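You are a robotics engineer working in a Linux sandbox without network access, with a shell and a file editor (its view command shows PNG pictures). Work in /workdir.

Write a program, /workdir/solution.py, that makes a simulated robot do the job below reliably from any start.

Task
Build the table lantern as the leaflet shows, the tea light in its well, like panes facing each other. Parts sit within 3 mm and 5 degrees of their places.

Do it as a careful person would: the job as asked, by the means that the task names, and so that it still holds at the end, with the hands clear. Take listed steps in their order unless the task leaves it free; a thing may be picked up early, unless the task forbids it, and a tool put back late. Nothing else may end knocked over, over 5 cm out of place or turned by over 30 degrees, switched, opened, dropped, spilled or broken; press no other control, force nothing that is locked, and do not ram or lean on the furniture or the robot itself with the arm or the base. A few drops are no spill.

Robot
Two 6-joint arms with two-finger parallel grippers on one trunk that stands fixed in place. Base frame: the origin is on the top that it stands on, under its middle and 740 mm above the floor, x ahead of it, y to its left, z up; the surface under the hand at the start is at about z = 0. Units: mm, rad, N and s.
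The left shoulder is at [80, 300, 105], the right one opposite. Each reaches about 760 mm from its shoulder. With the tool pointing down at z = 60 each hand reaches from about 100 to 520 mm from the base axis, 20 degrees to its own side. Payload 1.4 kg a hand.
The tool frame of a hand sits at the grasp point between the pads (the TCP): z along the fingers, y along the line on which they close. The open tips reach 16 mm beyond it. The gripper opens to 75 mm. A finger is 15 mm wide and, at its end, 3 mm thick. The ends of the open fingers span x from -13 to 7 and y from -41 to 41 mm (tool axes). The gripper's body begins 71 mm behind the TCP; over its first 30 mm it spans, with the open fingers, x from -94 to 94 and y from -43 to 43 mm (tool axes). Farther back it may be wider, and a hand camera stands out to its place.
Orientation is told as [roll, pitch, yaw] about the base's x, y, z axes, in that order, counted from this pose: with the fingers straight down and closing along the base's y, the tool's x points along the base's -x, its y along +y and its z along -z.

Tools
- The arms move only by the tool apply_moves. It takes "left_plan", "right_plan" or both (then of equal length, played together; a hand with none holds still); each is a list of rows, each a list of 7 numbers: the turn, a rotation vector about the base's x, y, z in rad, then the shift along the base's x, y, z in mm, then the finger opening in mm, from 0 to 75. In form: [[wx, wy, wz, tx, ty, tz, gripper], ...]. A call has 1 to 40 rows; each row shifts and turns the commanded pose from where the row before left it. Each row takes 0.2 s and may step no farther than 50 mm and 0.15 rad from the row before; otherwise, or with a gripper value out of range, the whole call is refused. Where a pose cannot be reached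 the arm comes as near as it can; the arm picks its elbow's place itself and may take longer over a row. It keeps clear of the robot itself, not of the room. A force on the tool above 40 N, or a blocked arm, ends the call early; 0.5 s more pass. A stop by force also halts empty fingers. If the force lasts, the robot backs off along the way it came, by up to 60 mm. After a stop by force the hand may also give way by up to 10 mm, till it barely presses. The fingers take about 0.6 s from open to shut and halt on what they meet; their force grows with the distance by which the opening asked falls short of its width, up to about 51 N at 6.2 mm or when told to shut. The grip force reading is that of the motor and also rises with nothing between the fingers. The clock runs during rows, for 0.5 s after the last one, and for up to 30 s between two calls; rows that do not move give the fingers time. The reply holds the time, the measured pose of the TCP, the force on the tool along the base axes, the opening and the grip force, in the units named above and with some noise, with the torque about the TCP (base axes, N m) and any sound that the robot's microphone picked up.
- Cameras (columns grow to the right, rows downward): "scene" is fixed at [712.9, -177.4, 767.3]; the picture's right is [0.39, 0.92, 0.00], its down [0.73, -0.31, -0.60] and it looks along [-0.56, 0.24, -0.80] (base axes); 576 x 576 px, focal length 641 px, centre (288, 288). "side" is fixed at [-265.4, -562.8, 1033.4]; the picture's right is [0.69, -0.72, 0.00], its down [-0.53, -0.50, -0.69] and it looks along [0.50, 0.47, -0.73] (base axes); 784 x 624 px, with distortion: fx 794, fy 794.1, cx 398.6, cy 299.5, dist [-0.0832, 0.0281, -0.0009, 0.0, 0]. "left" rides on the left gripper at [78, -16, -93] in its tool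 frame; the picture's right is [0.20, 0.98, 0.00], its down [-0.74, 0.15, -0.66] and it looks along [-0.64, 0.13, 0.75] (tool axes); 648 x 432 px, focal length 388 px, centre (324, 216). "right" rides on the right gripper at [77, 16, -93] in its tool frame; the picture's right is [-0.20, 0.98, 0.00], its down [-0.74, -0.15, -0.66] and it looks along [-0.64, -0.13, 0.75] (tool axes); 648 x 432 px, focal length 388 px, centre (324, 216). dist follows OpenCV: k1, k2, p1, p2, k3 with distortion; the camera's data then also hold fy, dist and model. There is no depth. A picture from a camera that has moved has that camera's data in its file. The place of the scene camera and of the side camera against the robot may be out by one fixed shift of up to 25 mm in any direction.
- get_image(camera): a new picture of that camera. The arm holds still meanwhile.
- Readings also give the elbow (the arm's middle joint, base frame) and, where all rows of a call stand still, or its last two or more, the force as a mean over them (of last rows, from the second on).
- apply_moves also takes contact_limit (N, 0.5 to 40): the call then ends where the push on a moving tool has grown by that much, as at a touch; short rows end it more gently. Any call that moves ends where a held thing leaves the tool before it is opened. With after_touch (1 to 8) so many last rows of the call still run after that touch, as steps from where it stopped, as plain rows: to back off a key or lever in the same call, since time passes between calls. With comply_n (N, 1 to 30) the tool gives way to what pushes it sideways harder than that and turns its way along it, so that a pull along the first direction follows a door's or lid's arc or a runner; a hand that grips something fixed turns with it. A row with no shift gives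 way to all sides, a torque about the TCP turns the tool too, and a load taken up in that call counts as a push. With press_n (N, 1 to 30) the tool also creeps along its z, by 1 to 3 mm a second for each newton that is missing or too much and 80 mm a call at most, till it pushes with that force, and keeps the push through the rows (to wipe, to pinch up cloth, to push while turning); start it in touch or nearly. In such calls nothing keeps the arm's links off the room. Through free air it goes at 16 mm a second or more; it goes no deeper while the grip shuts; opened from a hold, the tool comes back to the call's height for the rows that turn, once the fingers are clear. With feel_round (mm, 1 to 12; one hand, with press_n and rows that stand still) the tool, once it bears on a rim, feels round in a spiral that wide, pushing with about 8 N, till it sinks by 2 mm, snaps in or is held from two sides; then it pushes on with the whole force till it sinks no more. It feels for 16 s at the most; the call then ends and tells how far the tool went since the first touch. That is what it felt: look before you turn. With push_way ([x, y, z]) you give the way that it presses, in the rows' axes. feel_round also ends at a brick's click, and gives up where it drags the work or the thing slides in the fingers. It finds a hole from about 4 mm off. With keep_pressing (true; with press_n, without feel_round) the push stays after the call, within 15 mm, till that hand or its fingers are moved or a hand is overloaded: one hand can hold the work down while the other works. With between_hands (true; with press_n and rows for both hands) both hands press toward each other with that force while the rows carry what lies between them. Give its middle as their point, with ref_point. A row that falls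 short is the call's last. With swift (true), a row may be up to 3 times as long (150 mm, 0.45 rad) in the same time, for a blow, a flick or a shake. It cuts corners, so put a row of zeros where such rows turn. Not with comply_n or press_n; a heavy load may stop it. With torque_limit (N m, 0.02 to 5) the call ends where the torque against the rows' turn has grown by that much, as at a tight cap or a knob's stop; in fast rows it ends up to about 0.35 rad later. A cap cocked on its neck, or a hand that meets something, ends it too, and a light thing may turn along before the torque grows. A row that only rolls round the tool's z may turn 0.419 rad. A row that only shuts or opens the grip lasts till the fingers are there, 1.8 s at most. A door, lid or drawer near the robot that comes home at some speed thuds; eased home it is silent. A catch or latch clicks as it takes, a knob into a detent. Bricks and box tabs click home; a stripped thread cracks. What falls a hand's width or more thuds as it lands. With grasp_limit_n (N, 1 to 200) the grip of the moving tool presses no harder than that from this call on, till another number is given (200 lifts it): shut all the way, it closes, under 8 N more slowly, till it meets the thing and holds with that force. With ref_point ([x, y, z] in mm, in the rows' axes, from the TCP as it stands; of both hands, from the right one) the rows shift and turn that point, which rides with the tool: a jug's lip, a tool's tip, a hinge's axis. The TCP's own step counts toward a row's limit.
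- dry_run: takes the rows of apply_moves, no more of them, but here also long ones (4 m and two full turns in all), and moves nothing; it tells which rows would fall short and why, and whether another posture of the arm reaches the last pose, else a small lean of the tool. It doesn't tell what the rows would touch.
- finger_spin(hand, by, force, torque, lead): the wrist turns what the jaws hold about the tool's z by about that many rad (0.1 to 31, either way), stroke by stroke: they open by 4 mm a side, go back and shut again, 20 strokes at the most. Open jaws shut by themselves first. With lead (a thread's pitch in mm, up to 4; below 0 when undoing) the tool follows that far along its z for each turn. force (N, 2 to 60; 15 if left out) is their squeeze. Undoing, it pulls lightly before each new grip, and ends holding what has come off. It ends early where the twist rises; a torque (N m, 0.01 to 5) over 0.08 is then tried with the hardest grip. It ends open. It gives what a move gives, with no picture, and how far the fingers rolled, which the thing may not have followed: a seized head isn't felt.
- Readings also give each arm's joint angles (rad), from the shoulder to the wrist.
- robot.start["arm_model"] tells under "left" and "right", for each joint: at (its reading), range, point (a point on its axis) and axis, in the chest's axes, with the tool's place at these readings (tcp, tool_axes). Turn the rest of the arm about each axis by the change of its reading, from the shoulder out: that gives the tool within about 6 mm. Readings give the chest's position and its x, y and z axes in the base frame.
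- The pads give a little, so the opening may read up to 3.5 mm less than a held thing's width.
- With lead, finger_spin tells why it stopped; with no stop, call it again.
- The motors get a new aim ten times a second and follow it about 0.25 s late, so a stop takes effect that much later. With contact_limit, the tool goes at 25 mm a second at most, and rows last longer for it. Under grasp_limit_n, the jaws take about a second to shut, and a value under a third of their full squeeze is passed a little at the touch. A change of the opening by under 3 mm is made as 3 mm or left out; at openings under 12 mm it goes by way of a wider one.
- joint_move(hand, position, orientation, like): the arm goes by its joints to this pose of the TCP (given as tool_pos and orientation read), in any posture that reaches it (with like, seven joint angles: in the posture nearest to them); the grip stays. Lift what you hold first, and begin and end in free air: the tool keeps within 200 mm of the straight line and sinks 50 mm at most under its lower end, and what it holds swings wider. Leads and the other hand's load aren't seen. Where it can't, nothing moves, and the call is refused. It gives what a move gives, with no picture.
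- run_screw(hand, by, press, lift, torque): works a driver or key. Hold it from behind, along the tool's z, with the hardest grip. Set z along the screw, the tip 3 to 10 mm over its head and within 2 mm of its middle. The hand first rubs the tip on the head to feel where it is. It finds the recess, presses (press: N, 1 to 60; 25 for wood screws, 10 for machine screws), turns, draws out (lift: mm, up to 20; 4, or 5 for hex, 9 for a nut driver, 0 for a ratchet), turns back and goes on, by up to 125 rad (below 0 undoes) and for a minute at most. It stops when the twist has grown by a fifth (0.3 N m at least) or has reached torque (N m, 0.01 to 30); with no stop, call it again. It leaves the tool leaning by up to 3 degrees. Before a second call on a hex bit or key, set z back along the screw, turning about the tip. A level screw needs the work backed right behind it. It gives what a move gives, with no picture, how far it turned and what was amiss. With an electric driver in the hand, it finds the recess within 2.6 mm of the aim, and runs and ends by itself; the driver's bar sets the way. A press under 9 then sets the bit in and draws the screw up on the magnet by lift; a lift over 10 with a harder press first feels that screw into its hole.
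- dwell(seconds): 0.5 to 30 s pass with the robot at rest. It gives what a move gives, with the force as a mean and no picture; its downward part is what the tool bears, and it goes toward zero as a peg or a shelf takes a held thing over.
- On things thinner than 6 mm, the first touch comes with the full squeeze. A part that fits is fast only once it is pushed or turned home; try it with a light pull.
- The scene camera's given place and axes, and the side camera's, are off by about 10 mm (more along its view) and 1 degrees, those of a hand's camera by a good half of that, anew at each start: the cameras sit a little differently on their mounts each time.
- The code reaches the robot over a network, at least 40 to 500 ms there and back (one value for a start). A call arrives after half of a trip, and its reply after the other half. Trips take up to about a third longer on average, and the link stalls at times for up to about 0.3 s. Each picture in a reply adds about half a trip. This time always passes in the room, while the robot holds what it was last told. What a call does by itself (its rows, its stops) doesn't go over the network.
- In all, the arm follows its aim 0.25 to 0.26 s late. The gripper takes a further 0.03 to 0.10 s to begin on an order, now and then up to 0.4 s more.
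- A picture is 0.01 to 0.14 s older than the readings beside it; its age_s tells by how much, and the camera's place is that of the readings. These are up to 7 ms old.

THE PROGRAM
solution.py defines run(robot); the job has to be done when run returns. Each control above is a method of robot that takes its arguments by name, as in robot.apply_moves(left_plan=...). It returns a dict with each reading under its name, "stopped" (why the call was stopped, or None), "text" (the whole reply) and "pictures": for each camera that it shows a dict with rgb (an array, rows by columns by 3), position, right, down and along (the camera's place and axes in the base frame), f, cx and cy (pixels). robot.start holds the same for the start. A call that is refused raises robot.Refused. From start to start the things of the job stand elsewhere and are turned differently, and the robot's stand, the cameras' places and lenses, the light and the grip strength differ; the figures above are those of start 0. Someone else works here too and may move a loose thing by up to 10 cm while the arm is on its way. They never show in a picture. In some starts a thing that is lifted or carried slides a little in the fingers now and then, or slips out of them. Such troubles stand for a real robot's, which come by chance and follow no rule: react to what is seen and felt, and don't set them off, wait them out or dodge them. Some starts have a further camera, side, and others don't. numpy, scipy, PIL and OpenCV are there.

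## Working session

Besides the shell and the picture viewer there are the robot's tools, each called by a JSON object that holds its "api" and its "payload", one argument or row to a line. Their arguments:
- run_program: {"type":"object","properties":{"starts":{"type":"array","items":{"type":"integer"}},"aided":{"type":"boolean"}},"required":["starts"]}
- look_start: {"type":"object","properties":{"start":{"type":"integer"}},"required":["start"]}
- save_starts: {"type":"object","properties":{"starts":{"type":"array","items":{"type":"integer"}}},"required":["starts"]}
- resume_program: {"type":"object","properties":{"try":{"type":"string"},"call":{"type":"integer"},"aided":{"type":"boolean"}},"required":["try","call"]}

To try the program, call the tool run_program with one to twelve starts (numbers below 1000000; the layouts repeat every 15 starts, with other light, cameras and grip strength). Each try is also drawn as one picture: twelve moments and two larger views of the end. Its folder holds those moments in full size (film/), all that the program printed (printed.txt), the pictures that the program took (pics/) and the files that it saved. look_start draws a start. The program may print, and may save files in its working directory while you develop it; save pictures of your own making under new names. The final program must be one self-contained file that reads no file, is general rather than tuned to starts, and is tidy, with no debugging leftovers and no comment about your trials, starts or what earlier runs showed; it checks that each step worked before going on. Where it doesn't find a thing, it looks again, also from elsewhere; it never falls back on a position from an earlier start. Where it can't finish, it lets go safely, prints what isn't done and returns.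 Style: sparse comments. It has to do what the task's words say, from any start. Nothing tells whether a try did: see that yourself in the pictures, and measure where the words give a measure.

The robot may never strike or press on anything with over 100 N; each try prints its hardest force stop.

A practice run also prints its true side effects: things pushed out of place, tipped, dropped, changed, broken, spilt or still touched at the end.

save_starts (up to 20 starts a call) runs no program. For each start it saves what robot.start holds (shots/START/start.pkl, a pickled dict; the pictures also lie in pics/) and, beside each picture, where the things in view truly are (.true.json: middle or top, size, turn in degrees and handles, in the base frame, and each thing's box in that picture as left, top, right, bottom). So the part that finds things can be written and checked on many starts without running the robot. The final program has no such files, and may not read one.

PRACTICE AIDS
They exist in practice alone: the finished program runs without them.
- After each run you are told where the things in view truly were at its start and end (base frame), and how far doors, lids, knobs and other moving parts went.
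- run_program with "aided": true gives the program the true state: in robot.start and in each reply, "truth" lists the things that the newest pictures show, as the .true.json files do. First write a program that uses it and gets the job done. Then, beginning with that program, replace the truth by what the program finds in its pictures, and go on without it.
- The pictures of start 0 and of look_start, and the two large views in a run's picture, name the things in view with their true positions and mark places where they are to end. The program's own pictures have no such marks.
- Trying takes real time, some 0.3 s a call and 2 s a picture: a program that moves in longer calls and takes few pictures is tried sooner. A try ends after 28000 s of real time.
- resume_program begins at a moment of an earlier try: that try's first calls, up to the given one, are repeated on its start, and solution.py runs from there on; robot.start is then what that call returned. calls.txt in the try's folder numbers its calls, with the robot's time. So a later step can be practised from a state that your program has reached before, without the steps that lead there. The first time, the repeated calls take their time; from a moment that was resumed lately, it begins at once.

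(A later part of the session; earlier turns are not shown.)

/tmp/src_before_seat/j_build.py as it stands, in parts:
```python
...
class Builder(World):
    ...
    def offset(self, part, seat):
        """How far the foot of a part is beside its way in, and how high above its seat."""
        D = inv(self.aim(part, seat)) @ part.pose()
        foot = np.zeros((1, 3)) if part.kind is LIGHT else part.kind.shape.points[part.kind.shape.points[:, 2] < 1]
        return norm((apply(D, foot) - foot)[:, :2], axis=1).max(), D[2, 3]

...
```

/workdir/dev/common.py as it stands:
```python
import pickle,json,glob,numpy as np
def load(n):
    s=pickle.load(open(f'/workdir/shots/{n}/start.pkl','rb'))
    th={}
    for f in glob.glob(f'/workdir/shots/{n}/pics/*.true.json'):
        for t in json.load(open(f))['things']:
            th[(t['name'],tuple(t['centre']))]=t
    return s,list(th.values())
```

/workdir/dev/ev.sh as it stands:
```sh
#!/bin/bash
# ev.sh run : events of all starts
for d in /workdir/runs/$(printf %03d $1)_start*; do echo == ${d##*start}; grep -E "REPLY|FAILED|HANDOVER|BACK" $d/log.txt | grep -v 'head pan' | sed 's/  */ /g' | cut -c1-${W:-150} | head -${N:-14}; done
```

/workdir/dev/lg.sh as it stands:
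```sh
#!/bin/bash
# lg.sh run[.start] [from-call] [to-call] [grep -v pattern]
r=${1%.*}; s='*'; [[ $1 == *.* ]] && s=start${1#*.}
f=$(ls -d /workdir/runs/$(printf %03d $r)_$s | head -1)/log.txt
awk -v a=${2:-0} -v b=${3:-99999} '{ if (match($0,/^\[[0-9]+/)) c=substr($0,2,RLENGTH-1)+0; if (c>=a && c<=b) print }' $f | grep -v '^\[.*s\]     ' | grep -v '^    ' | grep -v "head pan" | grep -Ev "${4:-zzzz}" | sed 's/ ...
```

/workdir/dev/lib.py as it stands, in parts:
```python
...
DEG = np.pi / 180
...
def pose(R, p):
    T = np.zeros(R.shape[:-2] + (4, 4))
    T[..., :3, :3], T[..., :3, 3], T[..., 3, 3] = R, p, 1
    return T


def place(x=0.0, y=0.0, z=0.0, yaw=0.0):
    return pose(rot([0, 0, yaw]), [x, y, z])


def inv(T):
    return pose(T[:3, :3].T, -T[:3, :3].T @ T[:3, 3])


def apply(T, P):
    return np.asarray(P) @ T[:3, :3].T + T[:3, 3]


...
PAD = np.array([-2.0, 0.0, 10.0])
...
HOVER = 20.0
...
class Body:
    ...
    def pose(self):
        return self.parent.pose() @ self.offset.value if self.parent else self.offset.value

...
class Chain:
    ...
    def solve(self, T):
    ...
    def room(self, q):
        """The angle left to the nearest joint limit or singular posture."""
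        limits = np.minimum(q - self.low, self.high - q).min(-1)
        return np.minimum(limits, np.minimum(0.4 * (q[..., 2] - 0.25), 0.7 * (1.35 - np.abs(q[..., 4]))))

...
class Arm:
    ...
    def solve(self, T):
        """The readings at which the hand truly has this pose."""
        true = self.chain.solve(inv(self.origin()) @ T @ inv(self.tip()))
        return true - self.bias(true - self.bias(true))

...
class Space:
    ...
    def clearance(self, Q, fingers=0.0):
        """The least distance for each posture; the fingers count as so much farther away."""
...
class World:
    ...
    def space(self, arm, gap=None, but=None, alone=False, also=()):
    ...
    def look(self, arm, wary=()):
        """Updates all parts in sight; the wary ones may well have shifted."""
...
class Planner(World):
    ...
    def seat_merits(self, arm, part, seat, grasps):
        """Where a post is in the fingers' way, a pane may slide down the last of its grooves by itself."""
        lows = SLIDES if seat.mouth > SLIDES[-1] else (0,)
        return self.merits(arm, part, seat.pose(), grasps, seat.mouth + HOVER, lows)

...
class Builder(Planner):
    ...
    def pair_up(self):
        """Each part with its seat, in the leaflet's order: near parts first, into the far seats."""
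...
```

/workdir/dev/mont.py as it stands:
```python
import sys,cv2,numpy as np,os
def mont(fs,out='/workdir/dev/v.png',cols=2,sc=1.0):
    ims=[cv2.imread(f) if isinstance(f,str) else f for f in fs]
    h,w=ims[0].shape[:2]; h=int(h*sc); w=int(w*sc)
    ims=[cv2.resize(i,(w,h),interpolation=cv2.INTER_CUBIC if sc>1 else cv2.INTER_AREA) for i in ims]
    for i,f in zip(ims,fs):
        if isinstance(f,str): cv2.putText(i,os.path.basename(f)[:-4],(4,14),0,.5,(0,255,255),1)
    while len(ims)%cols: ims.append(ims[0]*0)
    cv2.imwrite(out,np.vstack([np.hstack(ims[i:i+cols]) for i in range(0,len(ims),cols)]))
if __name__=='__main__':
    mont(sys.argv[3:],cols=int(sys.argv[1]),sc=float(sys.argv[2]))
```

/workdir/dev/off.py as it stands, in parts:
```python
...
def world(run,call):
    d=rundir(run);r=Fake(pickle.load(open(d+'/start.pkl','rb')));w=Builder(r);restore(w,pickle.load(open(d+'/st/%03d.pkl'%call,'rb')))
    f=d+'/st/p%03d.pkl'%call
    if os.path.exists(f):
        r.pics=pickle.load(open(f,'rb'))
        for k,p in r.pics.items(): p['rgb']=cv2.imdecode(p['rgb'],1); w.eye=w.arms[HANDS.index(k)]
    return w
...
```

{"api": "run_program", "payload": {
  "starts": [21,22,23,24,25,26,27,28,29,30,31,35],
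  "aided": false
}}

```text
start 21: the program ran to its end; ended at 754 s after 542 calls; force stops 0; side effects: none; picture: runs/027_start21/film.png
truly, at the start (base frame, mm): lantern base middle [314.0, -5.0, 10.0], turned -99.0 degrees; grooved post middle [384.0, 247.0, 77.0], turned -80.0 degrees; grooved post middle [395.0, 184.0, 77.0], turned -80.0 degrees; grooved post middle [458.0, 196.0, 77.0], turned -80.0 degrees; grooved post middle [447.0, 259.0, 77.0], turned -80.0 degrees; star pane middle [408.0, -147.0, 64.0], turned 1.0 degrees; heart pane middle [408.0, -193.0, 64.0], turned 1.0 degrees; star pane middle [409.0, -238.0, 64.0], turned 1.0 degrees; heart pane middle [409.0, -282.0, 64.0], turned 0.0 degrees; battery tea light middle [157.0, 48.0, 19.0], turned -89.0 degrees; top frame middle [244.0, 182.0, 8.0], turned -110.0 degrees; lantern roof middle [198.0, -206.0, 28.0], turned -70.0 degrees; pane holder middle [408.0, -212.0, 12.0], turned -89.0 degrees; post holder middle [421.0, 221.0, 11.0], turned -80.0 degrees; leaflet middle [590.0, -95.0, 133.0], turned -92.0 degrees
truly, at the end (base frame, mm): lantern base middle [314.0, -5.0, 10.0], turned -99.0 degrees; grooved post middle [357.0, -64.0, 75.0], turned -99.0 degrees; grooved post middle [374.0, 38.0, 75.0], turned -99.0 degrees; grooved post middle [272.0, 55.0, 75.0], turned 170.0 degrees; grooved post middle [254.0, -48.0, 75.0], turned 171.0 degrees; star pane middle [263.0, 4.0, 74.0], turned 81.0 degrees; heart pane middle [306.0, -56.0, 74.0], turned -9.0 degrees; star pane middle [365.0, -13.0, 74.0], turned 81.0 degrees; heart pane middle [323.0, 46.0, 74.0], turned -9.0 degrees; battery tea light middle [314.0, -5.0, 34.0], turned -119.0 degrees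; top frame middle [315.0, -5.0, 138.0], turned -9.0 degrees; lantern roof middle [314.0, -5.0, 166.0], turned -99.0 degrees; pane holder middle [408.0, -212.0, 12.0], turned -89.0 degrees; post holder middle [421.0, 222.0, 11.0], turned -80.0 degrees; leaflet middle [590.0, -95.0, 133.0], turned -92.0 degrees
The lantern is built.
rt 1129

start 22: the program ran to its end; ended at 758 s after 538 calls; force stops 0; side effects: none; picture: runs/027_start22/film.png
truly, at the start (base frame, mm): lantern base middle [351.0, 23.0, 10.0], turned -70.0 degrees; grooved post middle [349.0, 261.0, 77.0], turned -86.0 degrees; grooved post middle [353.0, 197.0, 77.0], turned -86.0 degrees; grooved post middle [417.0, 202.0, 77.0], turned -86.0 degrees; grooved post middle [412.0, 266.0, 77.0], turned -86.0 degrees; star pane middle [387.0, -143.0, 64.0], turned 4.0 degrees; heart pane middle [389.0, -187.0, 64.0], turned 4.0 degrees; star pane middle [393.0, -232.0, 64.0], turned 4.0 degrees; heart pane middle [396.0, -281.0, 64.0], turned 4.0 degrees; battery tea light middle [210.0, -96.0, 19.0], turned -86.0 degrees; top frame middle [212.0, 224.0, 8.0], turned -103.0 degrees; lantern roof middle [210.0, -202.0, 28.0], turned -83.0 degrees; pane holder middle [391.0, -210.0, 12.0], turned -86.0 degrees; post holder middle [383.0, 231.0, 11.0], turned -86.0 degrees; leaflet middle [600.0, 74.0, 133.0], turned -93.0 degrees
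truly, at the end (base frame, mm): lantern base middle [351.0, 23.0, 10.0], turned -70.0 degrees; grooved post middle [418.0, -8.0, 75.0], turned -161.0 degrees; grooved post middle [320.0, -44.0, 75.0], turned -160.0 degrees; grooved post middle [284.0, 55.0, 75.0], turned -160.0 degrees; grooved post middle [383.0, 90.0, 75.0], turned -160.0 degrees; star pane middle [368.0, -26.0, 74.0], turned 20.0 degrees; heart pane middle [302.0, 6.0, 74.0], turned 110.0 degrees; star pane middle [333.0, 73.0, 74.0], turned 20.0 degrees; heart pane middle [401.0, 40.0, 74.0], turned 110.0 degrees; battery tea light middle [351.0, 23.0, 34.0], turned -8.0 degrees; top frame middle [351.0, 23.0, 138.0], turned -70.0 degrees; lantern roof middle [350.0, 23.0, 166.0], turned -70.0 degrees; post holder middle [382.0, 231.0, 11.0], turned -86.0 degrees; pane holder middle [391.0, -210.0, 12.0], turned -86.0 degrees
The lantern is built.
rt 1118

start 23: the program ran to its end; ended at 679 s after 528 calls; force stops 0; side effects: none; picture: runs/027_start23/film.png
truly, at the start (base frame, mm): lantern base middle [356.0, -6.0, 10.0], turned -102.0 degrees; grooved post middle [350.0, 223.0, 77.0], turned -98.0 degrees; grooved post middle [341.0, 159.0, 77.0], turned -98.0 degrees; grooved post middle [404.0, 150.0, 77.0], turned -98.0 degrees; grooved post middle [413.0, 214.0, 77.0], turned -98.0 degrees; star pane middle [369.0, -149.0, 64.0], turned -2.0 degrees; heart pane middle [367.0, -194.0, 64.0], turned -2.0 degrees; star pane middle [365.0, -239.0, 64.0], turned -2.0 degrees; heart pane middle [363.0, -284.0, 64.0], turned -2.0 degrees; battery tea light middle [176.0, -10.0, 19.0], turned -68.0 degrees; top frame middle [141.0, 132.0, 8.0], turned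 -113.0 degrees; lantern roof middle [157.0, -147.0, 28.0], turned -92.0 degrees; pane holder middle [366.0, -216.0, 12.0], turned -92.0 degrees; post holder middle [377.0, 186.0, 11.0], turned -98.0 degrees; leaflet middle [582.0, 29.0, 133.0], turned -83.0 degrees
truly, at the end (base frame, mm): lantern base middle [356.0, -6.0, 10.0], turned -102.0 degrees; grooved post middle [396.0, -67.0, 75.0], turned -102.0 degrees; grooved post middle [417.0, 35.0, 75.0], turned -102.0 degrees; grooved post middle [316.0, 56.0, 75.0], turned -101.0 degrees; grooved post middle [294.0, -46.0, 75.0], turned 168.0 degrees; star pane middle [305.0, 5.0, 74.0], turned 78.0 degrees; heart pane middle [345.0, -57.0, 74.0], turned -12.0 degrees; star pane middle [407.0, -17.0, 74.0], turned 78.0 degrees; heart pane middle [367.0, 46.0, 74.0], turned -12.0 degrees; battery tea light middle [357.0, -5.0, 34.0], turned 170.0 degrees; top frame middle [356.0, -6.0, 138.0], turned 168.0 degrees; lantern roof middle [355.0, -6.0, 166.0], turned 168.0 degrees; pane holder middle [366.0, -216.0, 12.0], turned -92.0 degrees; post holder middle [377.0, 186.0, 11.0], turned -98.0 degrees
The lantern is built.
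rt 1042

start 24: the program ran to its end; ended at 786 s after 526 calls; force stops 0; side effects: none; picture: runs/027_start24/film.png
truly, at the start (base frame, mm): lantern base middle [345.0, 1.0, 10.0], turned -84.0 degrees; grooved post middle [413.0, 200.0, 77.0], turned -59.0 degrees; grooved post middle [446.0, 145.0, 77.0], turned -59.0 degrees; grooved post middle [501.0, 178.0, 77.0], turned -59.0 degrees; grooved post middle [468.0, 233.0, 77.0], turned -59.0 degrees; star pane middle [445.0, -142.0, 64.0], turned 7.0 degrees; heart pane middle [450.0, -187.0, 64.0], turned 7.0 degrees; star pane middle [456.0, -232.0, 64.0], turned 7.0 degrees; heart pane middle [462.0, -280.0, 64.0], turned 7.0 degrees; battery tea light middle [296.0, -112.0, 19.0], turned -75.0 degrees; top frame middle [287.0, 163.0, 8.0], turned -90.0 degrees; lantern roof middle [148.0, -137.0, 28.0], turned -124.0 degrees; pane holder middle [453.0, -209.0, 12.0], turned -83.0 degrees; post holder middle [457.0, 189.0, 11.0], turned -59.0 degrees; leaflet middle [660.0, -17.0, 133.0], turned -91.0 degrees
truly, at the end (base frame, mm): lantern base middle [345.0, 1.0, 10.0], turned -84.0 degrees; grooved post middle [402.0, -46.0, 75.0], turned -84.0 degrees; grooved post middle [392.0, 57.0, 75.0], turned -85.0 degrees; grooved post middle [289.0, 47.0, 75.0], turned -84.0 degrees; grooved post middle [299.0, -57.0, 75.0], turned -84.0 degrees; star pane middle [350.0, -51.0, 74.0], turned 6.0 degrees; star pane middle [340.0, 53.0, 74.0], turned 6.0 degrees; heart pane middle [397.0, 6.0, 74.0], turned 96.0 degrees; battery tea light middle [345.0, 1.0, 34.0], turned -36.0 degrees; top frame middle [346.0, 1.0, 138.0], turned -84.0 degrees; lantern roof middle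 [345.0, 1.0, 166.0], turned -84.0 degrees; pane holder middle [453.0, -209.0, 12.0], turned -83.0 degrees; post holder middle [457.0, 189.0, 11.0], turned -59.0 degrees
The lantern is built.
rt 1165

start 25: the program ran to its end; ended at 800 s after 571 calls; force stops 0; side effects: none; picture: runs/027_start25/film.png
truly, at the start (base frame, mm): lantern base middle [338.0, 5.0, 10.0], turned -93.0 degrees; grooved post middle [339.0, 240.0, 77.0], turned -79.0 degrees; grooved post middle [350.0, 177.0, 77.0], turned -79.0 degrees; grooved post middle [413.0, 189.0, 77.0], turned -79.0 degrees; grooved post middle [402.0, 252.0, 77.0], turned -79.0 degrees; star pane middle [394.0, -117.0, 64.0], turned 7.0 degrees; heart pane middle [399.0, -161.0, 64.0], turned 7.0 degrees; star pane middle [404.0, -206.0, 64.0], turned 7.0 degrees; heart pane middle [410.0, -251.0, 64.0], turned 7.0 degrees; battery tea light middle [170.0, -52.0, 19.0], turned -99.0 degrees; top frame middle [149.0, 126.0, 8.0], turned -70.0 degrees; lantern roof middle [226.0, -232.0, 28.0], turned -128.0 degrees; post holder middle [376.0, 215.0, 11.0], turned -79.0 degrees; pane holder middle [402.0, -184.0, 12.0], turned -83.0 degrees; leaflet middle [607.0, -16.0, 133.0], turned -90.0 degrees
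truly, at the end (base frame, mm): lantern base middle [338.0, 5.0, 10.0], turned -93.0 degrees; grooved post middle [387.0, -49.0, 75.0], turned -92.0 degrees; grooved post middle [394.0, 55.0, 75.0], turned -93.0 degrees; grooved post middle [289.0, 61.0, 75.0], turned -94.0 degrees; grooved post middle [283.0, -44.0, 75.0], turned -93.0 degrees; star pane middle [335.0, -46.0, 74.0], turned -3.0 degrees; heart pane middle [286.0, 9.0, 74.0], turned 86.0 degrees; star pane middle [341.0, 58.0, 74.0], turned -3.0 degrees; heart pane middle [391.0, 3.0, 74.0], turned 86.0 degrees; battery tea light middle [339.0, 5.0, 34.0], turned 132.0 degrees; top frame middle [338.0, 5.0, 138.0], turned 177.0 degrees; lantern roof middle [338.0, 5.0, 166.0], turned 177.0 degrees; post holder middle [376.0, 215.0, 11.0], turned -79.0 degrees; pane holder middle [402.0, -184.0, 12.0], turned -83.0 degrees
The lantern is built.
rt 1186

start 26: the program ran to its end; ended at 819 s after 501 calls; force stops 0; side effects: none; picture: runs/027_start26/film.png
truly, at the start (base frame, mm): lantern base middle [366.0, 49.0, 10.0], turned -89.0 degrees; grooved post middle [415.0, 234.0, 77.0], turned -78.0 degrees; grooved post middle [428.0, 172.0, 77.0], turned -78.0 degrees; grooved post middle [490.0, 185.0, 77.0], turned -78.0 degrees; grooved post middle [477.0, 247.0, 77.0], turned -78.0 degrees; star pane middle [456.0, -101.0, 64.0], turned -13.0 degrees; heart pane middle [446.0, -145.0, 64.0], turned -13.0 degrees; star pane middle [437.0, -188.0, 64.0], turned -13.0 degrees; heart pane middle [427.0, -232.0, 64.0], turned -13.0 degrees; battery tea light middle [195.0, -4.0, 19.0], turned -83.0 degrees; top frame middle [188.0, 162.0, 8.0], turned -81.0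 degrees; lantern roof middle [176.0, -106.0, 28.0], turned -89.0 degrees; post holder middle [452.0, 209.0, 11.0], turned -78.0 degrees; pane holder middle [441.0, -166.0, 12.0], turned -103.0 degrees; leaflet middle [661.0, 75.0, 133.0], turned -88.0 degrees
truly, at the end (base frame, mm): lantern base middle [366.0, 49.0, 10.0], turned -89.0 degrees; grooved post middle [419.0, -3.0, 75.0], turned -88.0 degrees; grooved post middle [417.0, 102.0, 75.0], turned -89.0 degrees; grooved post middle [313.0, 100.0, 75.0], turned -89.0 degrees; grooved post middle [315.0, -4.0, 75.0], turned -89.0 degrees; star pane middle [366.0, -3.0, 74.0], turned 1.0 degrees; heart pane middle [313.0, 48.0, 74.0], turned 91.0 degrees; star pane middle [364.0, 100.0, 74.0], turned 1.0 degrees; heart pane middle [418.0, 51.0, 74.0], turned 91.0 degrees; battery tea light middle [366.0, 48.0, 34.0], turned 41.0 degrees; top frame middle [365.0, 48.0, 138.0], turned 1.0 degrees; lantern roof middle [365.0, 48.0, 166.0], turned 1.0 degrees; post holder middle [452.0, 209.0, 11.0], turned -78.0 degrees; pane holder middle [441.0, -166.0, 12.0], turned -103.0 degrees
The lantern is built.
rt 1153

start 27: the program ran to its end; ended at 669 s after 512 calls; force stops 0; side effects: none; picture: runs/027_start27/film.png
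truly, at the start (base frame, mm): lantern base middle [338.0, 6.0, 10.0], turned -94.0 degrees; grooved post middle [341.0, 211.0, 77.0], turned -54.0 degrees; grooved post middle [378.0, 159.0, 77.0], turned -54.0 degrees; grooved post middle [430.0, 196.0, 77.0], turned -54.0 degrees; grooved post middle [392.0, 248.0, 77.0], turned -54.0 degrees; star pane middle [376.0, -114.0, 64.0], turned 4.0 degrees; heart pane middle [379.0, -159.0, 64.0], turned 4.0 degrees; star pane middle [382.0, -204.0, 64.0], turned 4.0 degrees; heart pane middle [385.0, -249.0, 64.0], turned 4.0 degrees; battery tea light middle [163.0, 11.0, 19.0], turned -89.0 degrees; top frame middle [198.0, 220.0, 8.0], turned -100.0 degrees; lantern roof middle [202.0, -155.0, 28.0], turned -107.0 degrees; pane holder middle [381.0, -182.0, 12.0], turned -86.0 degrees; post holder middle [385.0, 204.0, 11.0], turned -54.0 degrees; leaflet middle [594.0, 48.0, 133.0], turned -92.0 degrees
truly, at the end (base frame, mm): lantern base middle [338.0, 6.0, 10.0], turned -94.0 degrees; grooved post middle [386.0, -50.0, 75.0], turned -93.0 degrees; grooved post middle [282.0, -43.0, 75.0], turned 176.0 degrees; grooved post middle [290.0, 61.0, 75.0], turned -96.0 degrees; grooved post middle [393.0, 54.0, 75.0], turned -6.0 degrees; star pane middle [334.0, -46.0, 74.0], turned -4.0 degrees; heart pane middle [286.0, 10.0, 74.0], turned 86.0 degrees; star pane middle [341.0, 58.0, 74.0], turned -4.0 degrees; heart pane middle [389.0, 2.0, 74.0], turned 86.0 degrees; battery tea light middle [339.0, 6.0, 34.0], turned -78.0 degrees; top frame middle [338.0, 6.0, 138.0], turned -4.0 degrees; lantern roof middle [337.0, 6.0, 166.0], turned -94.0 degrees; post holder middle [385.0, 204.0, 11.0], turned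 -54.0 degrees; pane holder middle [380.0, -182.0, 12.0], turned -86.0 degrees
The lantern is built.
rt 1041

start 28: the program ran to its end; ended at 675 s after 513 calls; force stops 0; side effects: none; picture: runs/027_start28/film.png
truly, at the start (base frame, mm): lantern base middle [327.0, 38.0, 10.0], turned -85.0 degrees; grooved post middle [360.0, 227.0, 77.0], turned -87.0 degrees; grooved post middle [363.0, 163.0, 77.0], turned -87.0 degrees; grooved post middle [427.0, 166.0, 77.0], turned -87.0 degrees; grooved post middle [424.0, 230.0, 77.0], turned -87.0 degrees; star pane middle [393.0, -106.0, 64.0], turned -9.0 degrees; heart pane middle [386.0, -150.0, 64.0], turned -9.0 degrees; star pane middle [379.0, -195.0, 64.0], turned -9.0 degrees; heart pane middle [372.0, -239.0, 64.0], turned -9.0 degrees; battery tea light middle [168.0, 39.0, 19.0], turned -94.0 degrees; top frame middle [232.0, 208.0, 8.0], turned -94.0 degrees; lantern roof middle [173.0, -148.0, 28.0], turned -116.0 degrees; post holder middle [393.0, 197.0, 11.0], turned -87.0 degrees; pane holder middle [382.0, -173.0, 12.0], turned -99.0 degrees; leaflet middle [587.0, 51.0, 133.0], turned -89.0 degrees
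truly, at the end (base frame, mm): lantern base middle [327.0, 38.0, 10.0], turned -85.0 degrees; grooved post middle [384.0, -9.0, 75.0], turned -85.0 degrees; grooved post middle [280.0, -18.0, 75.0], turned -175.0 degrees; grooved post middle [271.0, 86.0, 75.0], turned -86.0 degrees; grooved post middle [374.0, 95.0, 75.0], turned -85.0 degrees; star pane middle [332.0, -13.0, 74.0], turned 5.0 degrees; heart pane middle [275.0, 34.0, 74.0], turned 95.0 degrees; star pane middle [323.0, 91.0, 74.0], turned 5.0 degrees; heart pane middle [379.0, 44.0, 74.0], turned 95.0 degrees; battery tea light middle [328.0, 38.0, 34.0], turned 83.0 degrees; top frame middle [328.0, 38.0, 138.0], turned 5.0 degrees; lantern roof middle [327.0, 38.0, 166.0], turned -85.0 degrees; post holder middle [393.0, 197.0, 11.0], turned -87.0 degrees; pane holder middle [382.0, -173.0, 12.0], turned -99.0 degrees; leaflet middle [587.0, 51.0, 133.0], turned -89.0 degrees
The lantern is built.
rt 1044

start 29: the program ran to its end; ended at 712 s after 601 calls; force stops 0; side effects: none; picture: runs/027_start29/film.png
truly, at the start (base frame, mm): lantern base middle [366.0, -28.0, 10.0], turned -93.0 degrees; grooved post middle [404.0, 205.0, 77.0], turned -74.0 degrees; grooved post middle [422.0, 144.0, 77.0], turned -74.0 degrees; grooved post middle [484.0, 161.0, 77.0], turned -74.0 degrees; grooved post middle [466.0, 223.0, 77.0], turned -74.0 degrees; star pane middle [442.0, -200.0, 64.0], turned 2.0 degrees; heart pane middle [444.0, -245.0, 64.0], turned 2.0 degrees; star pane middle [445.0, -290.0, 64.0], turned 2.0 degrees; heart pane middle [447.0, -334.0, 64.0], turned 2.0 degrees; battery tea light middle [192.0, -77.0, 19.0], turned -72.0 degrees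; top frame middle [232.0, 155.0, 8.0], turned -116.0 degrees; lantern roof middle [209.0, -215.0, 28.0], turned -109.0 degrees; pane holder middle [444.0, -267.0, 12.0], turned -88.0 degrees; post holder middle [444.0, 183.0, 11.0], turned -74.0 degrees; leaflet middle [654.0, -43.0, 133.0], turned -90.0 degrees
truly, at the end (base frame, mm): lantern base middle [366.0, -28.0, 10.0], turned -93.0 degrees; grooved post middle [415.0, -83.0, 75.0], turned -93.0 degrees; grooved post middle [421.0, 20.0, 75.0], turned -93.0 degrees; grooved post middle [317.0, 27.0, 75.0], turned 177.0 degrees; grooved post middle [310.0, -77.0, 75.0], turned 177.0 degrees; star pane middle [313.0, -24.0, 74.0], turned 86.0 degrees; heart pane middle [368.0, 23.0, 74.0], turned -3.0 degrees; star pane middle [417.0, -31.0, 74.0], turned 87.0 degrees; heart pane middle [363.0, -80.0, 74.0], turned -4.0 degrees; battery tea light middle [367.0, -27.0, 34.0], turned -33.0 degrees; top frame middle [366.0, -28.0, 138.0], turned -3.0 degrees; lantern roof middle [366.0, -29.0, 166.0], turned 177.0 degrees; pane holder middle [444.0, -267.0, 12.0], turned -88.0 degrees; post holder middle [444.0, 183.0, 11.0], turned -74.0 degrees
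The lantern is built.
rt 1113

start 30: the program ran to its end; ended at 657 s after 538 calls; force stops 0; side effects: none; picture: runs/027_start30/film.png
truly, at the start (base frame, mm): lantern base middle [350.0, -18.0, 10.0], turned -121.0 degrees; grooved post middle [365.0, 222.0, 77.0], turned -77.0 degrees; grooved post middle [379.0, 159.0, 77.0], turned -77.0 degrees; grooved post middle [441.0, 173.0, 77.0], turned -77.0 degrees; grooved post middle [427.0, 236.0, 77.0], turned -77.0 degrees; star pane middle [404.0, -169.0, 64.0], turned -11.0 degrees; heart pane middle [395.0, -213.0, 64.0], turned -11.0 degrees; star pane middle [386.0, -257.0, 64.0], turned -11.0 degrees; heart pane middle [378.0, -302.0, 64.0], turned -11.0 degrees; battery tea light middle [211.0, -5.0, 19.0], turned -97.0 degrees; top frame middle [232.0, 208.0, 8.0], turned -104.0 degrees; lantern roof middle [202.0, -226.0, 28.0], turned -89.0 degrees; post holder middle [403.0, 198.0, 11.0], turned -77.0 degrees; pane holder middle [391.0, -235.0, 12.0], turned -101.0 degrees; leaflet middle [591.0, 22.0, 133.0], turned -89.0 degrees
truly, at the end (base frame, mm): lantern base middle [350.0, -18.0, 10.0], turned -121.0 degrees; grooved post middle [368.0, -89.0, 75.0], turned -121.0 degrees; grooved post middle [422.0, 0.0, 75.0], turned -121.0 degrees; grooved post middle [332.0, 54.0, 75.0], turned -121.0 degrees; grooved post middle [279.0, -35.0, 75.0], turned -120.0 degrees; star pane middle [306.0, 10.0, 74.0], turned 59.0 degrees; heart pane middle [324.0, -62.0, 74.0], turned -31.0 degrees; star pane middle [395.0, -44.0, 74.0], turned 60.0 degrees; heart pane middle [377.0, 27.0, 74.0], turned 149.0 degrees; battery tea light middle [350.0, -18.0, 34.0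], turned -122.0 degrees; top frame middle [350.0, -18.0, 138.0], turned -31.0 degrees; lantern roof middle [349.0, -18.0, 166.0], turned -121.0 degrees; pane holder middle [391.0, -235.0, 12.0], turned -101.0 degrees; post holder middle [403.0, 198.0, 11.0], turned -77.0 degrees
The lantern is built.
rt 1034

start 31: the program ran to its end; ended at 664 s after 509 calls; force stops 0; side effects: lantern frame is still touched; picture: runs/027_start31/film.png
truly, at the start (base frame, mm): lantern base middle [319.0, 12.0, 10.0], turned -120.0 degrees; grooved post middle [368.0, 243.0, 77.0], turned -96.0 degrees; grooved post middle [362.0, 180.0, 77.0], turned -96.0 degrees; grooved post middle [425.0, 173.0, 77.0], turned -96.0 degrees; grooved post middle [432.0, 237.0, 77.0], turned -96.0 degrees; star pane middle [407.0, -182.0, 64.0], turned 0.0 degrees; heart pane middle [408.0, -227.0, 64.0], turned 0.0 degrees; star pane middle [407.0, -272.0, 64.0], turned 0.0 degrees; heart pane middle [408.0, -318.0, 64.0], turned 0.0 degrees; battery tea light middle [177.0, -3.0, 19.0], turned -111.0 degrees; top frame middle [105.0, 122.0, 8.0], turned -95.0 degrees; lantern roof middle [128.0, -120.0, 28.0], turned -83.0 degrees; pane holder middle [407.0, -250.0, 12.0], turned -90.0 degrees; post holder middle [397.0, 208.0, 11.0], turned -96.0 degrees; leaflet middle [605.0, 2.0, 133.0], turned -92.0 degrees
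truly, at the end (base frame, mm): lantern base middle [319.0, 12.0, 10.0], turned -120.0 degrees; grooved post middle [337.0, -60.0, 75.0], turned -120.0 degrees; grooved post middle [389.0, 31.0, 75.0], turned -120.0 degrees; grooved post middle [299.0, 83.0, 75.0], turned -120.0 degrees; grooved post middle [247.0, -7.0, 75.0], turned -121.0 degrees; star pane middle [273.0, 38.0, 74.0], turned 60.0 degrees; heart pane middle [293.0, -34.0, 74.0], turned 150.0 degrees; star pane middle [363.0, -15.0, 74.0], turned 60.0 degrees; heart pane middle [344.0, 56.0, 74.0], turned 150.0 degrees; battery tea light middle [319.0, 12.0, 34.0], turned -29.0 degrees; top frame middle [376.0, 382.0, 221.0], turned 23.0 degrees; lantern roof middle [128.0, -120.0, 28.0], turned -83.0 degrees; pane holder middle [407.0, -250.0, 12.0], turned -90.0 degrees; post holder middle [397.0, 208.0, 11.0], turned -96.0 degrees
<run_path>.Failed: no free way for the left arm
Not in place: top frame, roof
rt 1031

start 35: the program ran to its end; ended at 736 s after 523 calls; force stops 0; side effects: lantern roof is still touched; picture: runs/027_start35/film.png
truly, at the start (base frame, mm): lantern base middle [306.0, -4.0, 10.0], turned -73.0 degrees; grooved post middle [334.0, 226.0, 77.0], turned -84.0 degrees; grooved post middle [341.0, 162.0, 77.0], turned -84.0 degrees; grooved post middle [405.0, 169.0, 77.0], turned -84.0 degrees; grooved post middle [398.0, 233.0, 77.0], turned -84.0 degrees; star pane middle [385.0, -159.0, 64.0], turned -1.0 degrees; heart pane middle [385.0, -204.0, 64.0], turned -1.0 degrees; star pane middle [384.0, -245.0, 64.0], turned 0.0 degrees; heart pane middle [384.0, -294.0, 64.0], turned 0.0 degrees; battery tea light middle [241.0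, -133.0, 19.0], turned -125.0 degrees; top frame middle [187.0, 173.0, 8.0], turned -91.0 degrees; lantern roof middle [125.0, -138.0, 28.0], turned -97.0 degrees; pane holder middle [384.0, -226.0, 12.0], turned -90.0 degrees; post holder middle [370.0, 197.0, 11.0], turned -84.0 degrees; leaflet middle [582.0, -13.0, 133.0], turned -87.0 degrees
truly, at the end (base frame, mm): lantern base middle [306.0, -4.0, 10.0], turned -73.0 degrees; grooved post middle [371.0, -38.0, 75.0], turned -163.0 degrees; grooved post middle [272.0, -69.0, 75.0], turned -163.0 degrees; grooved post middle [241.0, 30.0, 75.0], turned -163.0 degrees; grooved post middle [340.0, 61.0, 75.0], turned -163.0 degrees; star pane middle [321.0, -53.0, 74.0], turned 17.0 degrees; heart pane middle [257.0, -19.0, 74.0], turned 107.0 degrees; star pane middle [290.0, 46.0, 74.0], turned 17.0 degrees; heart pane middle [356.0, 12.0, 74.0], turned 107.0 degrees; battery tea light middle [306.0, -3.0, 34.0], turned -10.0 degrees; top frame middle [306.0, -4.0, 138.0], turned -73.0 degrees; lantern roof middle [351.0, -423.0, 211.0], turned -143.0 degrees; pane holder middle [384.0, -226.0, 12.0], turned -90.0 degrees; post holder middle [369.0, 198.0, 11.0], turned -84.0 degrees
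<run_path>.Failed: no free way for the right arm
Not in place: roof
rt 1094
```

```bash
cd /workdir/dev; N=8 ./ev.sh 27; grep -n "CHOOSE top" ../runs/027_start31/log.txt | head -2; grep -n "CHOOSE roof" ../runs/027_start35/log.txt | head -2
```

```text
== 21
[32 66s] FAILED in fill something isn't where it was
== 22
[342 475s] HANDOVER [ 1.11 -0.27 1.94 0.32 0.26 -1.01] [-5. 0. 95.]
== 23
== 24
== 25
[475 650s] REPLY {'stopped': 'stopped in row 7 (left hand): the held thing left the tool; the commanded pose is now the measured one'}
[475 650s] FAILED in glide the left arm stopped: stopped in row 7 (left hand): the held thing left the tool; the commanded pose is now the measured on
== 26
== 27
== 28
== 29
== 30
[341 417s] HANDOVER [ 0.77 -0.63 2.13 0.43 -0.07 -1.37] [-5. 0. 95.]
== 31
[357 452s] HANDOVER [ 1.09 -0.64 2.13 0.26 0.24 -1.27] [-5. 0. 95.]
[427 541s] HANDOVER [ 1.02 -0.52 2.07 0.44 0.17 -0.99] [-5. 0. 89.]
[498 642s] FAILED in deliver something isn't where it was
[502 655s] FAILED in travel no free way for the left arm
[503 656s] FAILED in travel no free way for the left arm
[504 656s] FAILED in travel no free way for the left arm
[505 657s] FAILED in travel no free way for the left arm
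[506 658s] FAILED in travel no free way for the left arm
== 35
[46 100s] REPLY {'left hand out of reach, approached as far as the arm can': 'row 30 (row 30: the arm would meet the other arm; short by 6.0 mm and 0.
[46 100s] FAILED in travel the left arm stopped: left hand out of reach, approached as far as the arm can
[47 101s] REPLY {'left hand out of reach, approached as far as the arm can': 'row 4 (row 4: the arm would meet the other arm; short by 7.0 mm and 0.03
[47 101s] FAILED in travel the left arm stopped: left hand out of reach, approached as far as the arm can
[48 102s] REPLY {'left hand out of reach, approached as far as the arm can': 'row 1 (row 1: the arm would meet the other arm; short by 12.0 mm and 0.0
[48 102s] FAILED in travel the left arm stopped: left hand out of reach, approached as far as the arm can
[48 102s] FAILED in view the left camera can't get a view
[50 105s] REPLY {'left hand out of reach, approached as far as the arm can': 'row 4 (row 4: the arm would meet the other arm; short by 27.0 mm and 0.0
536:[483 620s] CHOOSE top frame left pad [ -0. -53.  10.] lean 19 seat [  0.   0. 130.] rt 0.1
554:[495 687s] CHOOSE roof right pad [ 0.  0. 46.] lean 26 seat [  0.   0. 138.] rt 0.2
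```

```bash
cd /workdir/dev && W=230 N=36 ./lg.sh 27.31 489 504; echo; W=230 N=36 ./lg.sh 27.35 502 519
```

```text
[489 630s] glide left z 35.1 err [0.8 1.3 1 ] [-0.2 0.2 0.5] lead [-8 10 6 -8 -5 -3] F [0.2, -0.7, 2.6] gap 50.3
[490 630s] look left roof 0.79/27; base 0.92/18; top fr 0.92/111; post 0.73/36; star p 0.94/7 
[491 632s] glide left z 19.4 err [-0.6 -0.4 0.4] [0 0.3 -0.3] lead [-8 10 9 -14 -10 -9] F [0.8, 0.0, 0.8] gap 50.3
[493 634s] fingers left 0.0 -> 25.5 44.8 moved [0 -0.1 0 ]
[494 636s] glide left z 44.7 err [-1.1 2.7 -6.6] [0.6 0.3 -0.3] lead [-3 -13 -23 17 2 -5] F [-1.4, -0.5, -7.2] gap 25.5
[495 636s] look left roof 0.84/17; base 0.91/22; top fr 0.88/110 chi23 [-1.8 4.5 0.6 -2.1 -0.4 -1.6]; post 0.71/33; star p 0.88/20 
[495 636s] hold: pad [-0.1 -53 10.8] up in tool [-14.5 -1.8]
[496 642s] travel left [281 70 185] q [-0.69 0.36 0.92 1.61 -0.01 -0.08] lead [2 11 -15 1 -3 -11] rt 6.8 dt 6.1
[497 642s] look right pane h 0.98/6; base 0.82/18; post 0.84/39; post 0.85/42; heart 0.68/19; heart 0.69/37; !top fr 0.08/25; !post 0.31/10; !post 0.44/7 LOST: top frame
[498 642s] look left post h 0.96/10; top fr 0.75/114; post 0.74/25; post 0.67/7; heart 0.82/23; star p 0.77/20; !pane h 0.50/17; !post 0.54/10 
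[498 642s] FAILED in deliver something isn't where it was
[499 644s] RECOVER top frame held []
[500 649s] travel right [141 -58 243] q [1 -0.56 1.71 1.24 -0.12 0.98] lead [-3 -6 -1 -10 -5 -2] rt 5.4 dt 4.7
[501 649s] look right roof 0.91/6; base 0.83/26; pane h 0.96/8; top fr 0.71/99; post 0.82/49; post 0.75/15; post 0.57/14; heart 0.85/21; star p 0.84/11 
[502 655s] travel right [352 -417 242] q [-0.35 0.09 1.03 1.67 0.02 0.02] lead [-5 5 -1 4 2 -6] rt 6.9 dt 5.7
[502 655s] FAILED in travel no free way for the left arm
[503 656s] RECOVER top frame held []
[503 656s] FAILED in travel no free way for the left arm
[504 656s] RECOVER top frame held []
[504 656s] FAILED in travel no free way for the left arm

[502 697s] look right base 0.84/16; post h 0.67/9; pane h 0.91/30; roof 0.74/60; post 0.72/40; post 0.64/6; heart 0.75/13 
[503 699s] glide right z 51.8 err [-0.3 -1.3 -2 ] [-0.7 -0 0.2] lead [-8 -2 7 -8 -9 -2] F [-2.3, 2.3, 1.7] gap 54.1
[504 700s] glide right z 53.0 err [0.2 -0.8 -0.8] [-0.1 -0 -0.3] lead [-10 -4 -6 -3 -6 -2] F [0.1, -0.3, -2.4] gap 54.1
[505 701s] glide right z 53.0 err [-0.4 -0.4 -0.8] [-0.4 -0 -0 ] lead [-7 -3 -5 -4 -7 -7] F [1.0, -2.1, -0.9] gap 54.1
[507 703s] fingers right 0.0 -> 24.8 53.3 moved [-1 0.3 -0.2]
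[508 705s] glide right z 79.5 err [-1 -2.7 -5.1] [-1.1 0.3 0 ] lead [-8 -16 -16 4 1 -8] F [-0.4, -1.1, -4.8] gap 24.8
[509 705s] look right base 0.74/16; post h 0.75/13; pane h 0.88/37; roof 0.66/57; top fr 0.76/8; post 0.82/27; post 0.73/38 
[509 705s] hold: pad [-0.4 0.7 44.7] up in tool [-19.9 -0.5]
[510 709s] travel left [352 419 239] q [0.36 0.11 1.01 1.68 -0.02 -0.04] lead [9 -5 -1 6 2 1] rt 5.5 dt 4.3
[511 716s] travel right [233 -45 240] q [0.91 0.29 0.85 1.58 0.02 0.13] lead [-7 10 -19 -2 1 -3] rt 8.2 dt 6.4
[512 716s] look right pane h 0.80/6; roof 0.65/65 
[512 716s] FAILED in deliver something isn't where it was
[513 717s] RECOVER roof held []
[514 721s] travel left [212 86 283] q [-0.58 -0.2 1.24 1.66 0.69 0.5 ] lead [-5 -4 6 -2 3 4] rt 4.7 dt 4.2
[515 721s] look left roof 0.76/45; top fr 0.72/69; star p 0.95/10 
[515 721s] FAILED in deliver the roof can't be seated as it is held
[515 721s] FAILED in travel no free way for the right arm
[516 722s] RECOVER roof held []
[516 722s] FAILED in deliver the roof can't be seated as it is held
[516 722s] FAILED in travel no free way for the right arm
[517 723s] RECOVER roof held []
[517 723s] FAILED in deliver the roof can't be seated as it is held
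[517 723s] FAILED in travel no free way for the right arm
[518 724s] RECOVER roof held []
[518 724s] FAILED in deliver the roof can't be seated as it is held
[518 724s] FAILED in travel no free way for the right arm
[519 725s] RECOVER roof held []
[519 725s] FAILED in deliver the roof can't be seated as it is held
[519 725s] FAILED in travel no free way for the right arm
```

```bash
cd /workdir/dev && W=330 N=30 ./lg.sh 27.35 40 58 'look|glide'; echo;  W=200 N=22 ./lg.sh 27.25 472 484
```

```text
[41 83s] hold: pad [-1 -0.1 11.6] up in tool [-8.6 -0.2]
[42 88s] travel right [291 -67 67] q [0.94 0.39 1.33 1.28 -0.15 -1.14] lead [3 3 -3 -0 -4 -2] rt 7.8 dt 5.3
[44 92s] travel right [311 -10 61] q [0.95 0.4 1.32 1.29 -0.16 -1.14] lead [2 6 -7 6 -6 -9] rt 4.5 dt 3.4
[46 100s] REPLY {'left hand out of reach, approached as far as the arm can': 'row 30 (row 30: the arm would meet the other arm; short by 6.0 mm and 0.017 rad)'}
[46 100s] FAILED in travel the left arm stopped: left hand out of reach, approached as far as the arm can
[47 101s] REPLY {'left hand out of reach, approached as far as the arm can': 'row 4 (row 4: the arm would meet the other arm; short by 7.0 mm and 0.035 rad)'}
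[47 101s] FAILED in travel the left arm stopped: left hand out of reach, approached as far as the arm can
[48 102s] REPLY {'left hand out of reach, approached as far as the arm can': 'row 1 (row 1: the arm would meet the other arm; short by 12.0 mm and 0.017 rad)'}
[48 102s] FAILED in travel the left arm stopped: left hand out of reach, approached as far as the arm can
[48 102s] FAILED in view the left camera can't get a view
[49 103s] RECOVER tea light held []
[50 105s] REPLY {'left hand out of reach, approached as far as the arm can': 'row 4 (row 4: the arm would meet the other arm; short by 27.0 mm and 0.07 rad)'}
[50 105s] FAILED in travel the left arm stopped: left hand out of reach, approached as far as the arm can
[51 106s] RECOVER tea light held []
[52 107s] REPLY {'left hand out of reach, approached as far as the arm can': 'row 1 (row 1: the arm would meet the other arm; short by 8.0 mm and 0.0 rad)'}
[52 107s] FAILED in travel the left arm stopped: left hand out of reach, approached as far as the arm can
[53 108s] RECOVER tea light held []
[54 109s] REPLY {'left hand out of reach, approached as far as the arm can': 'row 1 (row 1: the arm would meet the other arm; short by 8.0 mm and 0.017 rad)'}
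[54 109s] FAILED in travel the left arm stopped: left hand out of reach, approached as far as the arm can
[55 110s] RECOVER tea light held []
[56 116s] travel left [352 424 246] q [0.37 0.11 1.02 1.68 -0.02 -0.04] lead [-2 -3 21 -2 9 -5] rt 8.5 dt 6.5
[56 116s] travel right [311 -10 61] q [0.95 0.4 1.32 1.29 -0.16 -1.14] lead [0 -1 1 -2 1 1] rt 0.0 dt 0.0
[57 116s] travel right [311 -11 61] q [0.95 0.4 1.32 1.29 -0.15 -1.14] lead [-0 -1 1 -2 -1 0] rt 0.0 dt 0.0

[472 644s] glide left z 18.5 err [-0.5 0.3 -0.4] [0.3 0.1 -0.1] lead [5 -11 5 -6 7 4] F [0.6, -0.3, -1.0] gap 51.0
[474 647s] fingers left 0.0 -> 25.4 48.0 moved [0.6 -1.3 0.1]
[475 650s] REPLY {'stopped': 'stopped in row 7 (left hand): the held thing left the tool; the commanded pose is now the measured one'}
[475 650s] FAILED in glide the left arm stopped: stopped in row 7 (left hand): the held thing left the tool; the commanded pose is now the measured one
[477 652s] fingers left 50 -> 50.4 0.1 moved [0.1 0 0 ]
[478 654s] glide left z 89.7 err [-1.3 0.5 -0.6] [0.2 0.5 0 ] lead [-0 -10 -2 -3 -8 2] F [-1.0, -1.2, -3.1] gap 50.4
[478 654s] RECOVER top frame lost []
[479 657s] travel left [174 91 193] q [-0.96 -0.28 1.54 1.68 0.39 1.76] lead [-3 -10 0 -1 4 0] rt 1.6 dt 2.3
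[479 657s] travel right [350 -418 241] q [-0.39 0.1 1.03 1.62 0.02 -0.04] lead [-6 9 -10 9 5 8] rt 0.0 dt 0.0
[480 664s] travel left [60 149 202] q [-1.16 -0.91 1.88 1.65 0.08 -1.92] lead [4 -5 8 -3 2 -4] rt 4.9 dt 7.2
[481 666s] fingers left 75.0 -> 75.0 0.1 moved [-0.5 -0.2 0.2]
[482 666s] look left top fr 0.96/104; base 0.83/14; post h 0.97/28; post 0.82/24; post 0.57/9; post 0.75/28; heart 0.92/16; heart 0.83/27 
[482 666s] CHOOSE top frame right pad [53 -0 11] lean 26 seat [0 0 130] rt 0.2
[483 673s] travel left [348 415 239] q [0.37 0.09 1.02 1.6 -0 -0.11] lead [9 9 -9 -2 3 12] rt 4.9 dt 7.2
[484 674s] fingers right 50 -> 50.2 0.0 moved [0.1 -0.3 -0.3]
```

```bash
cd /workdir/dev && cat why.py; cat > /tmp/t.py <<'EOF'
exec(open('/workdir/dev/off.py').read())
for run,c,k,i in (('27.31',501,0,0),('27.35',515,1,1)):
    w=world(run,c); part=w.parts[k]; w.look(w.eye,[part]); arm=w.arms[i]
    print('pad', apply(inv(part.offset.value), PAD).round(1), 'up in tool', (np.arcsin(part.offset.value[:2, 2]) / DEG).round(1))
    seat=dict(w.pair_up())[part]; grip=inv(part.offset.value)
    for s in (seat,part.seat):
        m=w.seat_merits(arm,part,s,grip); print(m.ravel())
        for t in part.kind.turns:
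            q=arm.solve(place(z=s.mouth+HOVER)@s.pose()@t@grip); print(q, arm.chain.room(q), w.space(arm).clearance(q[None],9),w.space(arm,alone=True).clearance(q[None],9))
    print(arm.q, w.space(arm).clearance(arm.q[None]), arm.chain.low, arm.chain.high)
EOF
python3 /tmp/t.py 2>&1 | cut -c1-200 | head -50
```

```text
def why(space,Q,fingers=9):
    links,T=space.arm.posture(Q);hand=carry(T,space.hand);hand[:,space.hand[:,3]<6,3]-=fingers
    moving=np.concatenate([links[:,3:],hand],1);P=moving[...,:3].reshape(-1,3).astype(np.float32);r=moving[...,3].ravel();n=moving.shape[1]
    B=np.sqrt((np.maximum(np.abs(P@space.axes+space.shifts)-space.halves,0)**2).sum(0))-r[:,None]
    C=cdist(P,space.balls[:,:3])-space.balls[:,3]-r[:,None]
    bulk,trunk=hand[:,space.hand[:,3]>9,None],links[:,None,:7]
    own=norm(bulk[...,:3]-trunk[...,:3],axis=3)-bulk[...,3]-trunk[...,3]+8
    f=lambda M:'%d(s%d m%d o%d)'%(M.min(),M.argmin()//M.shape[1]//n,M.argmin()//M.shape[1]%n,M.argmin()%M.shape[1])
    return 'box %s ball %s table %d own %d room %.2f'%(f(B),f(C),(P[:,2]-r).min(),own.min(),space.arm.chain.room(Q).min())
look right roof 0.91/6; base 0.83/26; pane h 0.96/8; top fr 0.71/99; post 0.82/49; post 0.75/15; post 0.57/14; heart  0.85/21; star p 0.84/11 
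pad [ -0.7 -53.   13.1] up in tool [ 4.8 -3.1]
[-inf -inf -inf -inf]
[-0.92  0.96 -0.    2.26 -0.05  1.27] -0.48050380415625704 [-144.15] [-144.15]
[-0.66  0.93 -0.    2.29  0.07 -0.04] -0.5152446359447771 [-154.57] [-154.57]
[-0.73  0.17  1.18  1.72  0.07 -1.68] 0.05758982502713206 [17.28] [17.28]
[-1.05  0.38  0.9   1.81 -0.08  2.71] -0.6498084450873716 [-194.94] [-194.94]
[-0.56  -inf  -inf  -inf]
[-1.17  0.05  1.87  1.31  0.02  0.58] 0.4676175577257282 [-41.34] [-41.34]
[-0.86 -0.37  2.23  1.31  0.1  -0.67] 0.4659722037577134 [-41.34] [-41.34]
[-1.67 -0.64  2.35  1.34 -0.05 -3.06] -0.9991471812017334 [-299.74] [-299.74]
[-1.64 -0.06  1.98  1.26 -0.07  1.68] 0.3822267316845773 [-41.34] [-41.34]
[-0.78  0.12  1.21  1.55  0.03  0.09] [19.7] [-3.02 -1.54 -0.21 -1.3  -1.54 -2.06] [2.58 2.06 2.81 1.78 1.54 2.06]
look left roof 0.76/45; top fr 0.72/69; star p 0.95/10 
pad [ 0.2  0.4 45.2] up in tool [-14.5  -0.7]
[-inf -inf -inf -inf]
[0.92 0.61 0.33 2.16 0.24 1.72] -0.3848210642107559 [-115.45] [-115.45]
[0.91 0.42 0.65 1.74 0.02 0.14] 0.03355423137451674 [10.07] [10.07]
[ 0.89  0.53  0.46  2.04 -0.27 -1.44] -0.26042651362926206 [-78.13] [-78.13]
[ 0.9   0.8  -0.01  2.53 -0.05 -3.02] -0.9599058812107901 [-287.97] [-287.97]
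[-0.44 -0.44  -inf  -inf]
[ 1.19 -0.48  2.11  1.26  0.17  0.81] 0.5159121524757184 [-29.85] [-29.85]
[ 1.15 -0.5   2.12  1.26 -0.2  -0.76] 0.518369715815058 [-29.85] [-29.85]
[ 1.13 -0.35  2.03  1.56 -0.19 -2.39] -0.3275155375530501 [-98.25] [-98.25]
[ 1.17 -0.34  2.03  1.56  0.16  2.4 ] -0.3359829161848862 [-100.79] [-100.79]
[ 0.98  0.02  1.08  1.6  -0.01  0.31] [29.08] [-2.58 -1.54 -0.21 -1.3  -1.54 -2.06] [3.02 2.06 2.81 1.78 1.54 2.06]
```

```bash
cd /workdir/dev && grep -E "^ *(46|47|48|50) " ../runs/027_start35/calls.txt | cut -c1-400; ls ../runs/027_start35 ../runs/027_start35/film; ls *.py; ls ../runs | tail -32 | tr '\n' ' '
```

```text
46 99.8 s apply_moves
47 101.3 s apply_moves
48 102.2 s apply_moves
50 104.8 s apply_moves
../runs/027_start35:
calls.txt
film
film.png
log.txt
ov
pics
printed.txt
solution.py
st
start.pkl

../runs/027_start35/film:
00_0s.png
01_35s.png
02_69s.png
03_106s.png
04_138s.png
05_186s.png
06_242s.png
07_305s.png
08_383s.png
09_502s.png
10_621s.png
11_736s.png
common.py
debug.py
dv.py
e1.py
e2.py
ed.py
feas.py
fing.py
kin.py
lib.py
m1.py
m2.py
m3.py
m4.py
m5.py
meas.py
mont.py
off.py
p1.py
p2.py
p3.py
p4.py
p5.py
p6.py
p7.py
p8.py
parts0.py
plan0.py
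probe_lib.py
t1.py
t2.py
t_surv.py
tri.py
why.py
020_start3 021_start1 022_start1 023_start2 023_start4 023_start5 023_start6 023_start7 023_start8 024_start4 024_start5 025_start5 026_start10 026_start11 026_start12 026_start13 026_start14 026_start19 026_start20 026_start9 027_start21 027_start22 027_start23 027_start24 027_start25 027_start26 027_start27 027_start28 027_start29 027_start30 027_start31 027_start35 
```

View /workdir/runs/027_start35/film/03_106s.png

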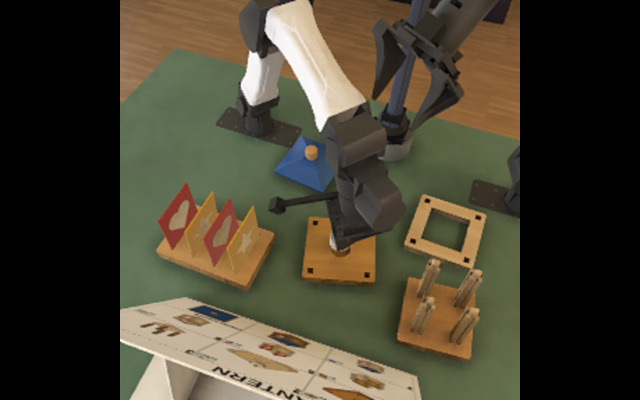

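```bash
cd /workdir/dev && cat p8.py; ls ../runs/025_start5 ../runs/024_start5; head -c 1500 ../runs/025_start5/printed.txt
```

```text
def run(robot):
    import pickle,re
    w=World(robot);w.rise(w.arms[0]);w.park(w.arms[0]);arm=w.arms[1]
    for lean,roll in ((26,0),(60,0)):
      print(lean,roll)
      for x in (100,120,135,150,180,210):
        out=[]
        for y in (80,110,130,150,170,200,230):
            rows=[];C=arm.command;zs=np.linspace(130,14,30)
            Ts=[pose(tool_axes(1.44,lean*DEG,roll*DEG),[x,y,z]) for z in zs]
            q=arm.chain.solve(Ts[0]);q1=q*[.6,1,1,1,1,1]
            for T in list(arm.chain.tool(np.vstack([np.linspace(arm.q,q1,5)[1:],np.linspace(q1,q,7)[1:]])))+Ts:
                rows.append(np.r_[rotvec(T[:3,:3]@C[:3,:3].T),(T-C)[:3,3],50].tolist());C=T
            t=robot.dry_run(right_plan=rows)['text'];m=re.search(r'row (\d+): ([^;]*);',t)
            out.append('%3d%s'%(zs[int(m[1])-11] if int(m[1])>10 else 999,m[2][-3:]) if m else '   -  ')
        print(x,*out)
../runs/024_start5:
calls.txt
dry.pkl
film
film.png
pics
printed.txt
solution.py

../runs/025_start5:
calls.txt
film
film.png
pics
printed.txt
solution.py
26 0
100    -      -      -      -    66ody  70ody 999arm
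120    -      -      -      -    50ody  70ody 999arm
135    -      -      -      -    26ody  70ody 999arm
150    -      -      -      -      -    38arm 999arm
180    -      -      -      -      -      -   130ure
210    -      -      -      -      -      -   130ure
60 0
100  26ody    -    74ody  74ody  66ody  66ody  90arm
120    -      -      -      -    54ody  66ody 106arm
135    -      -      -      -      -    66ody 106arm
150    -      -      -      -      -      -    54ody
180    -      -      -      -      -      -      -  
210    -      -      -      -      -      -      -  
```

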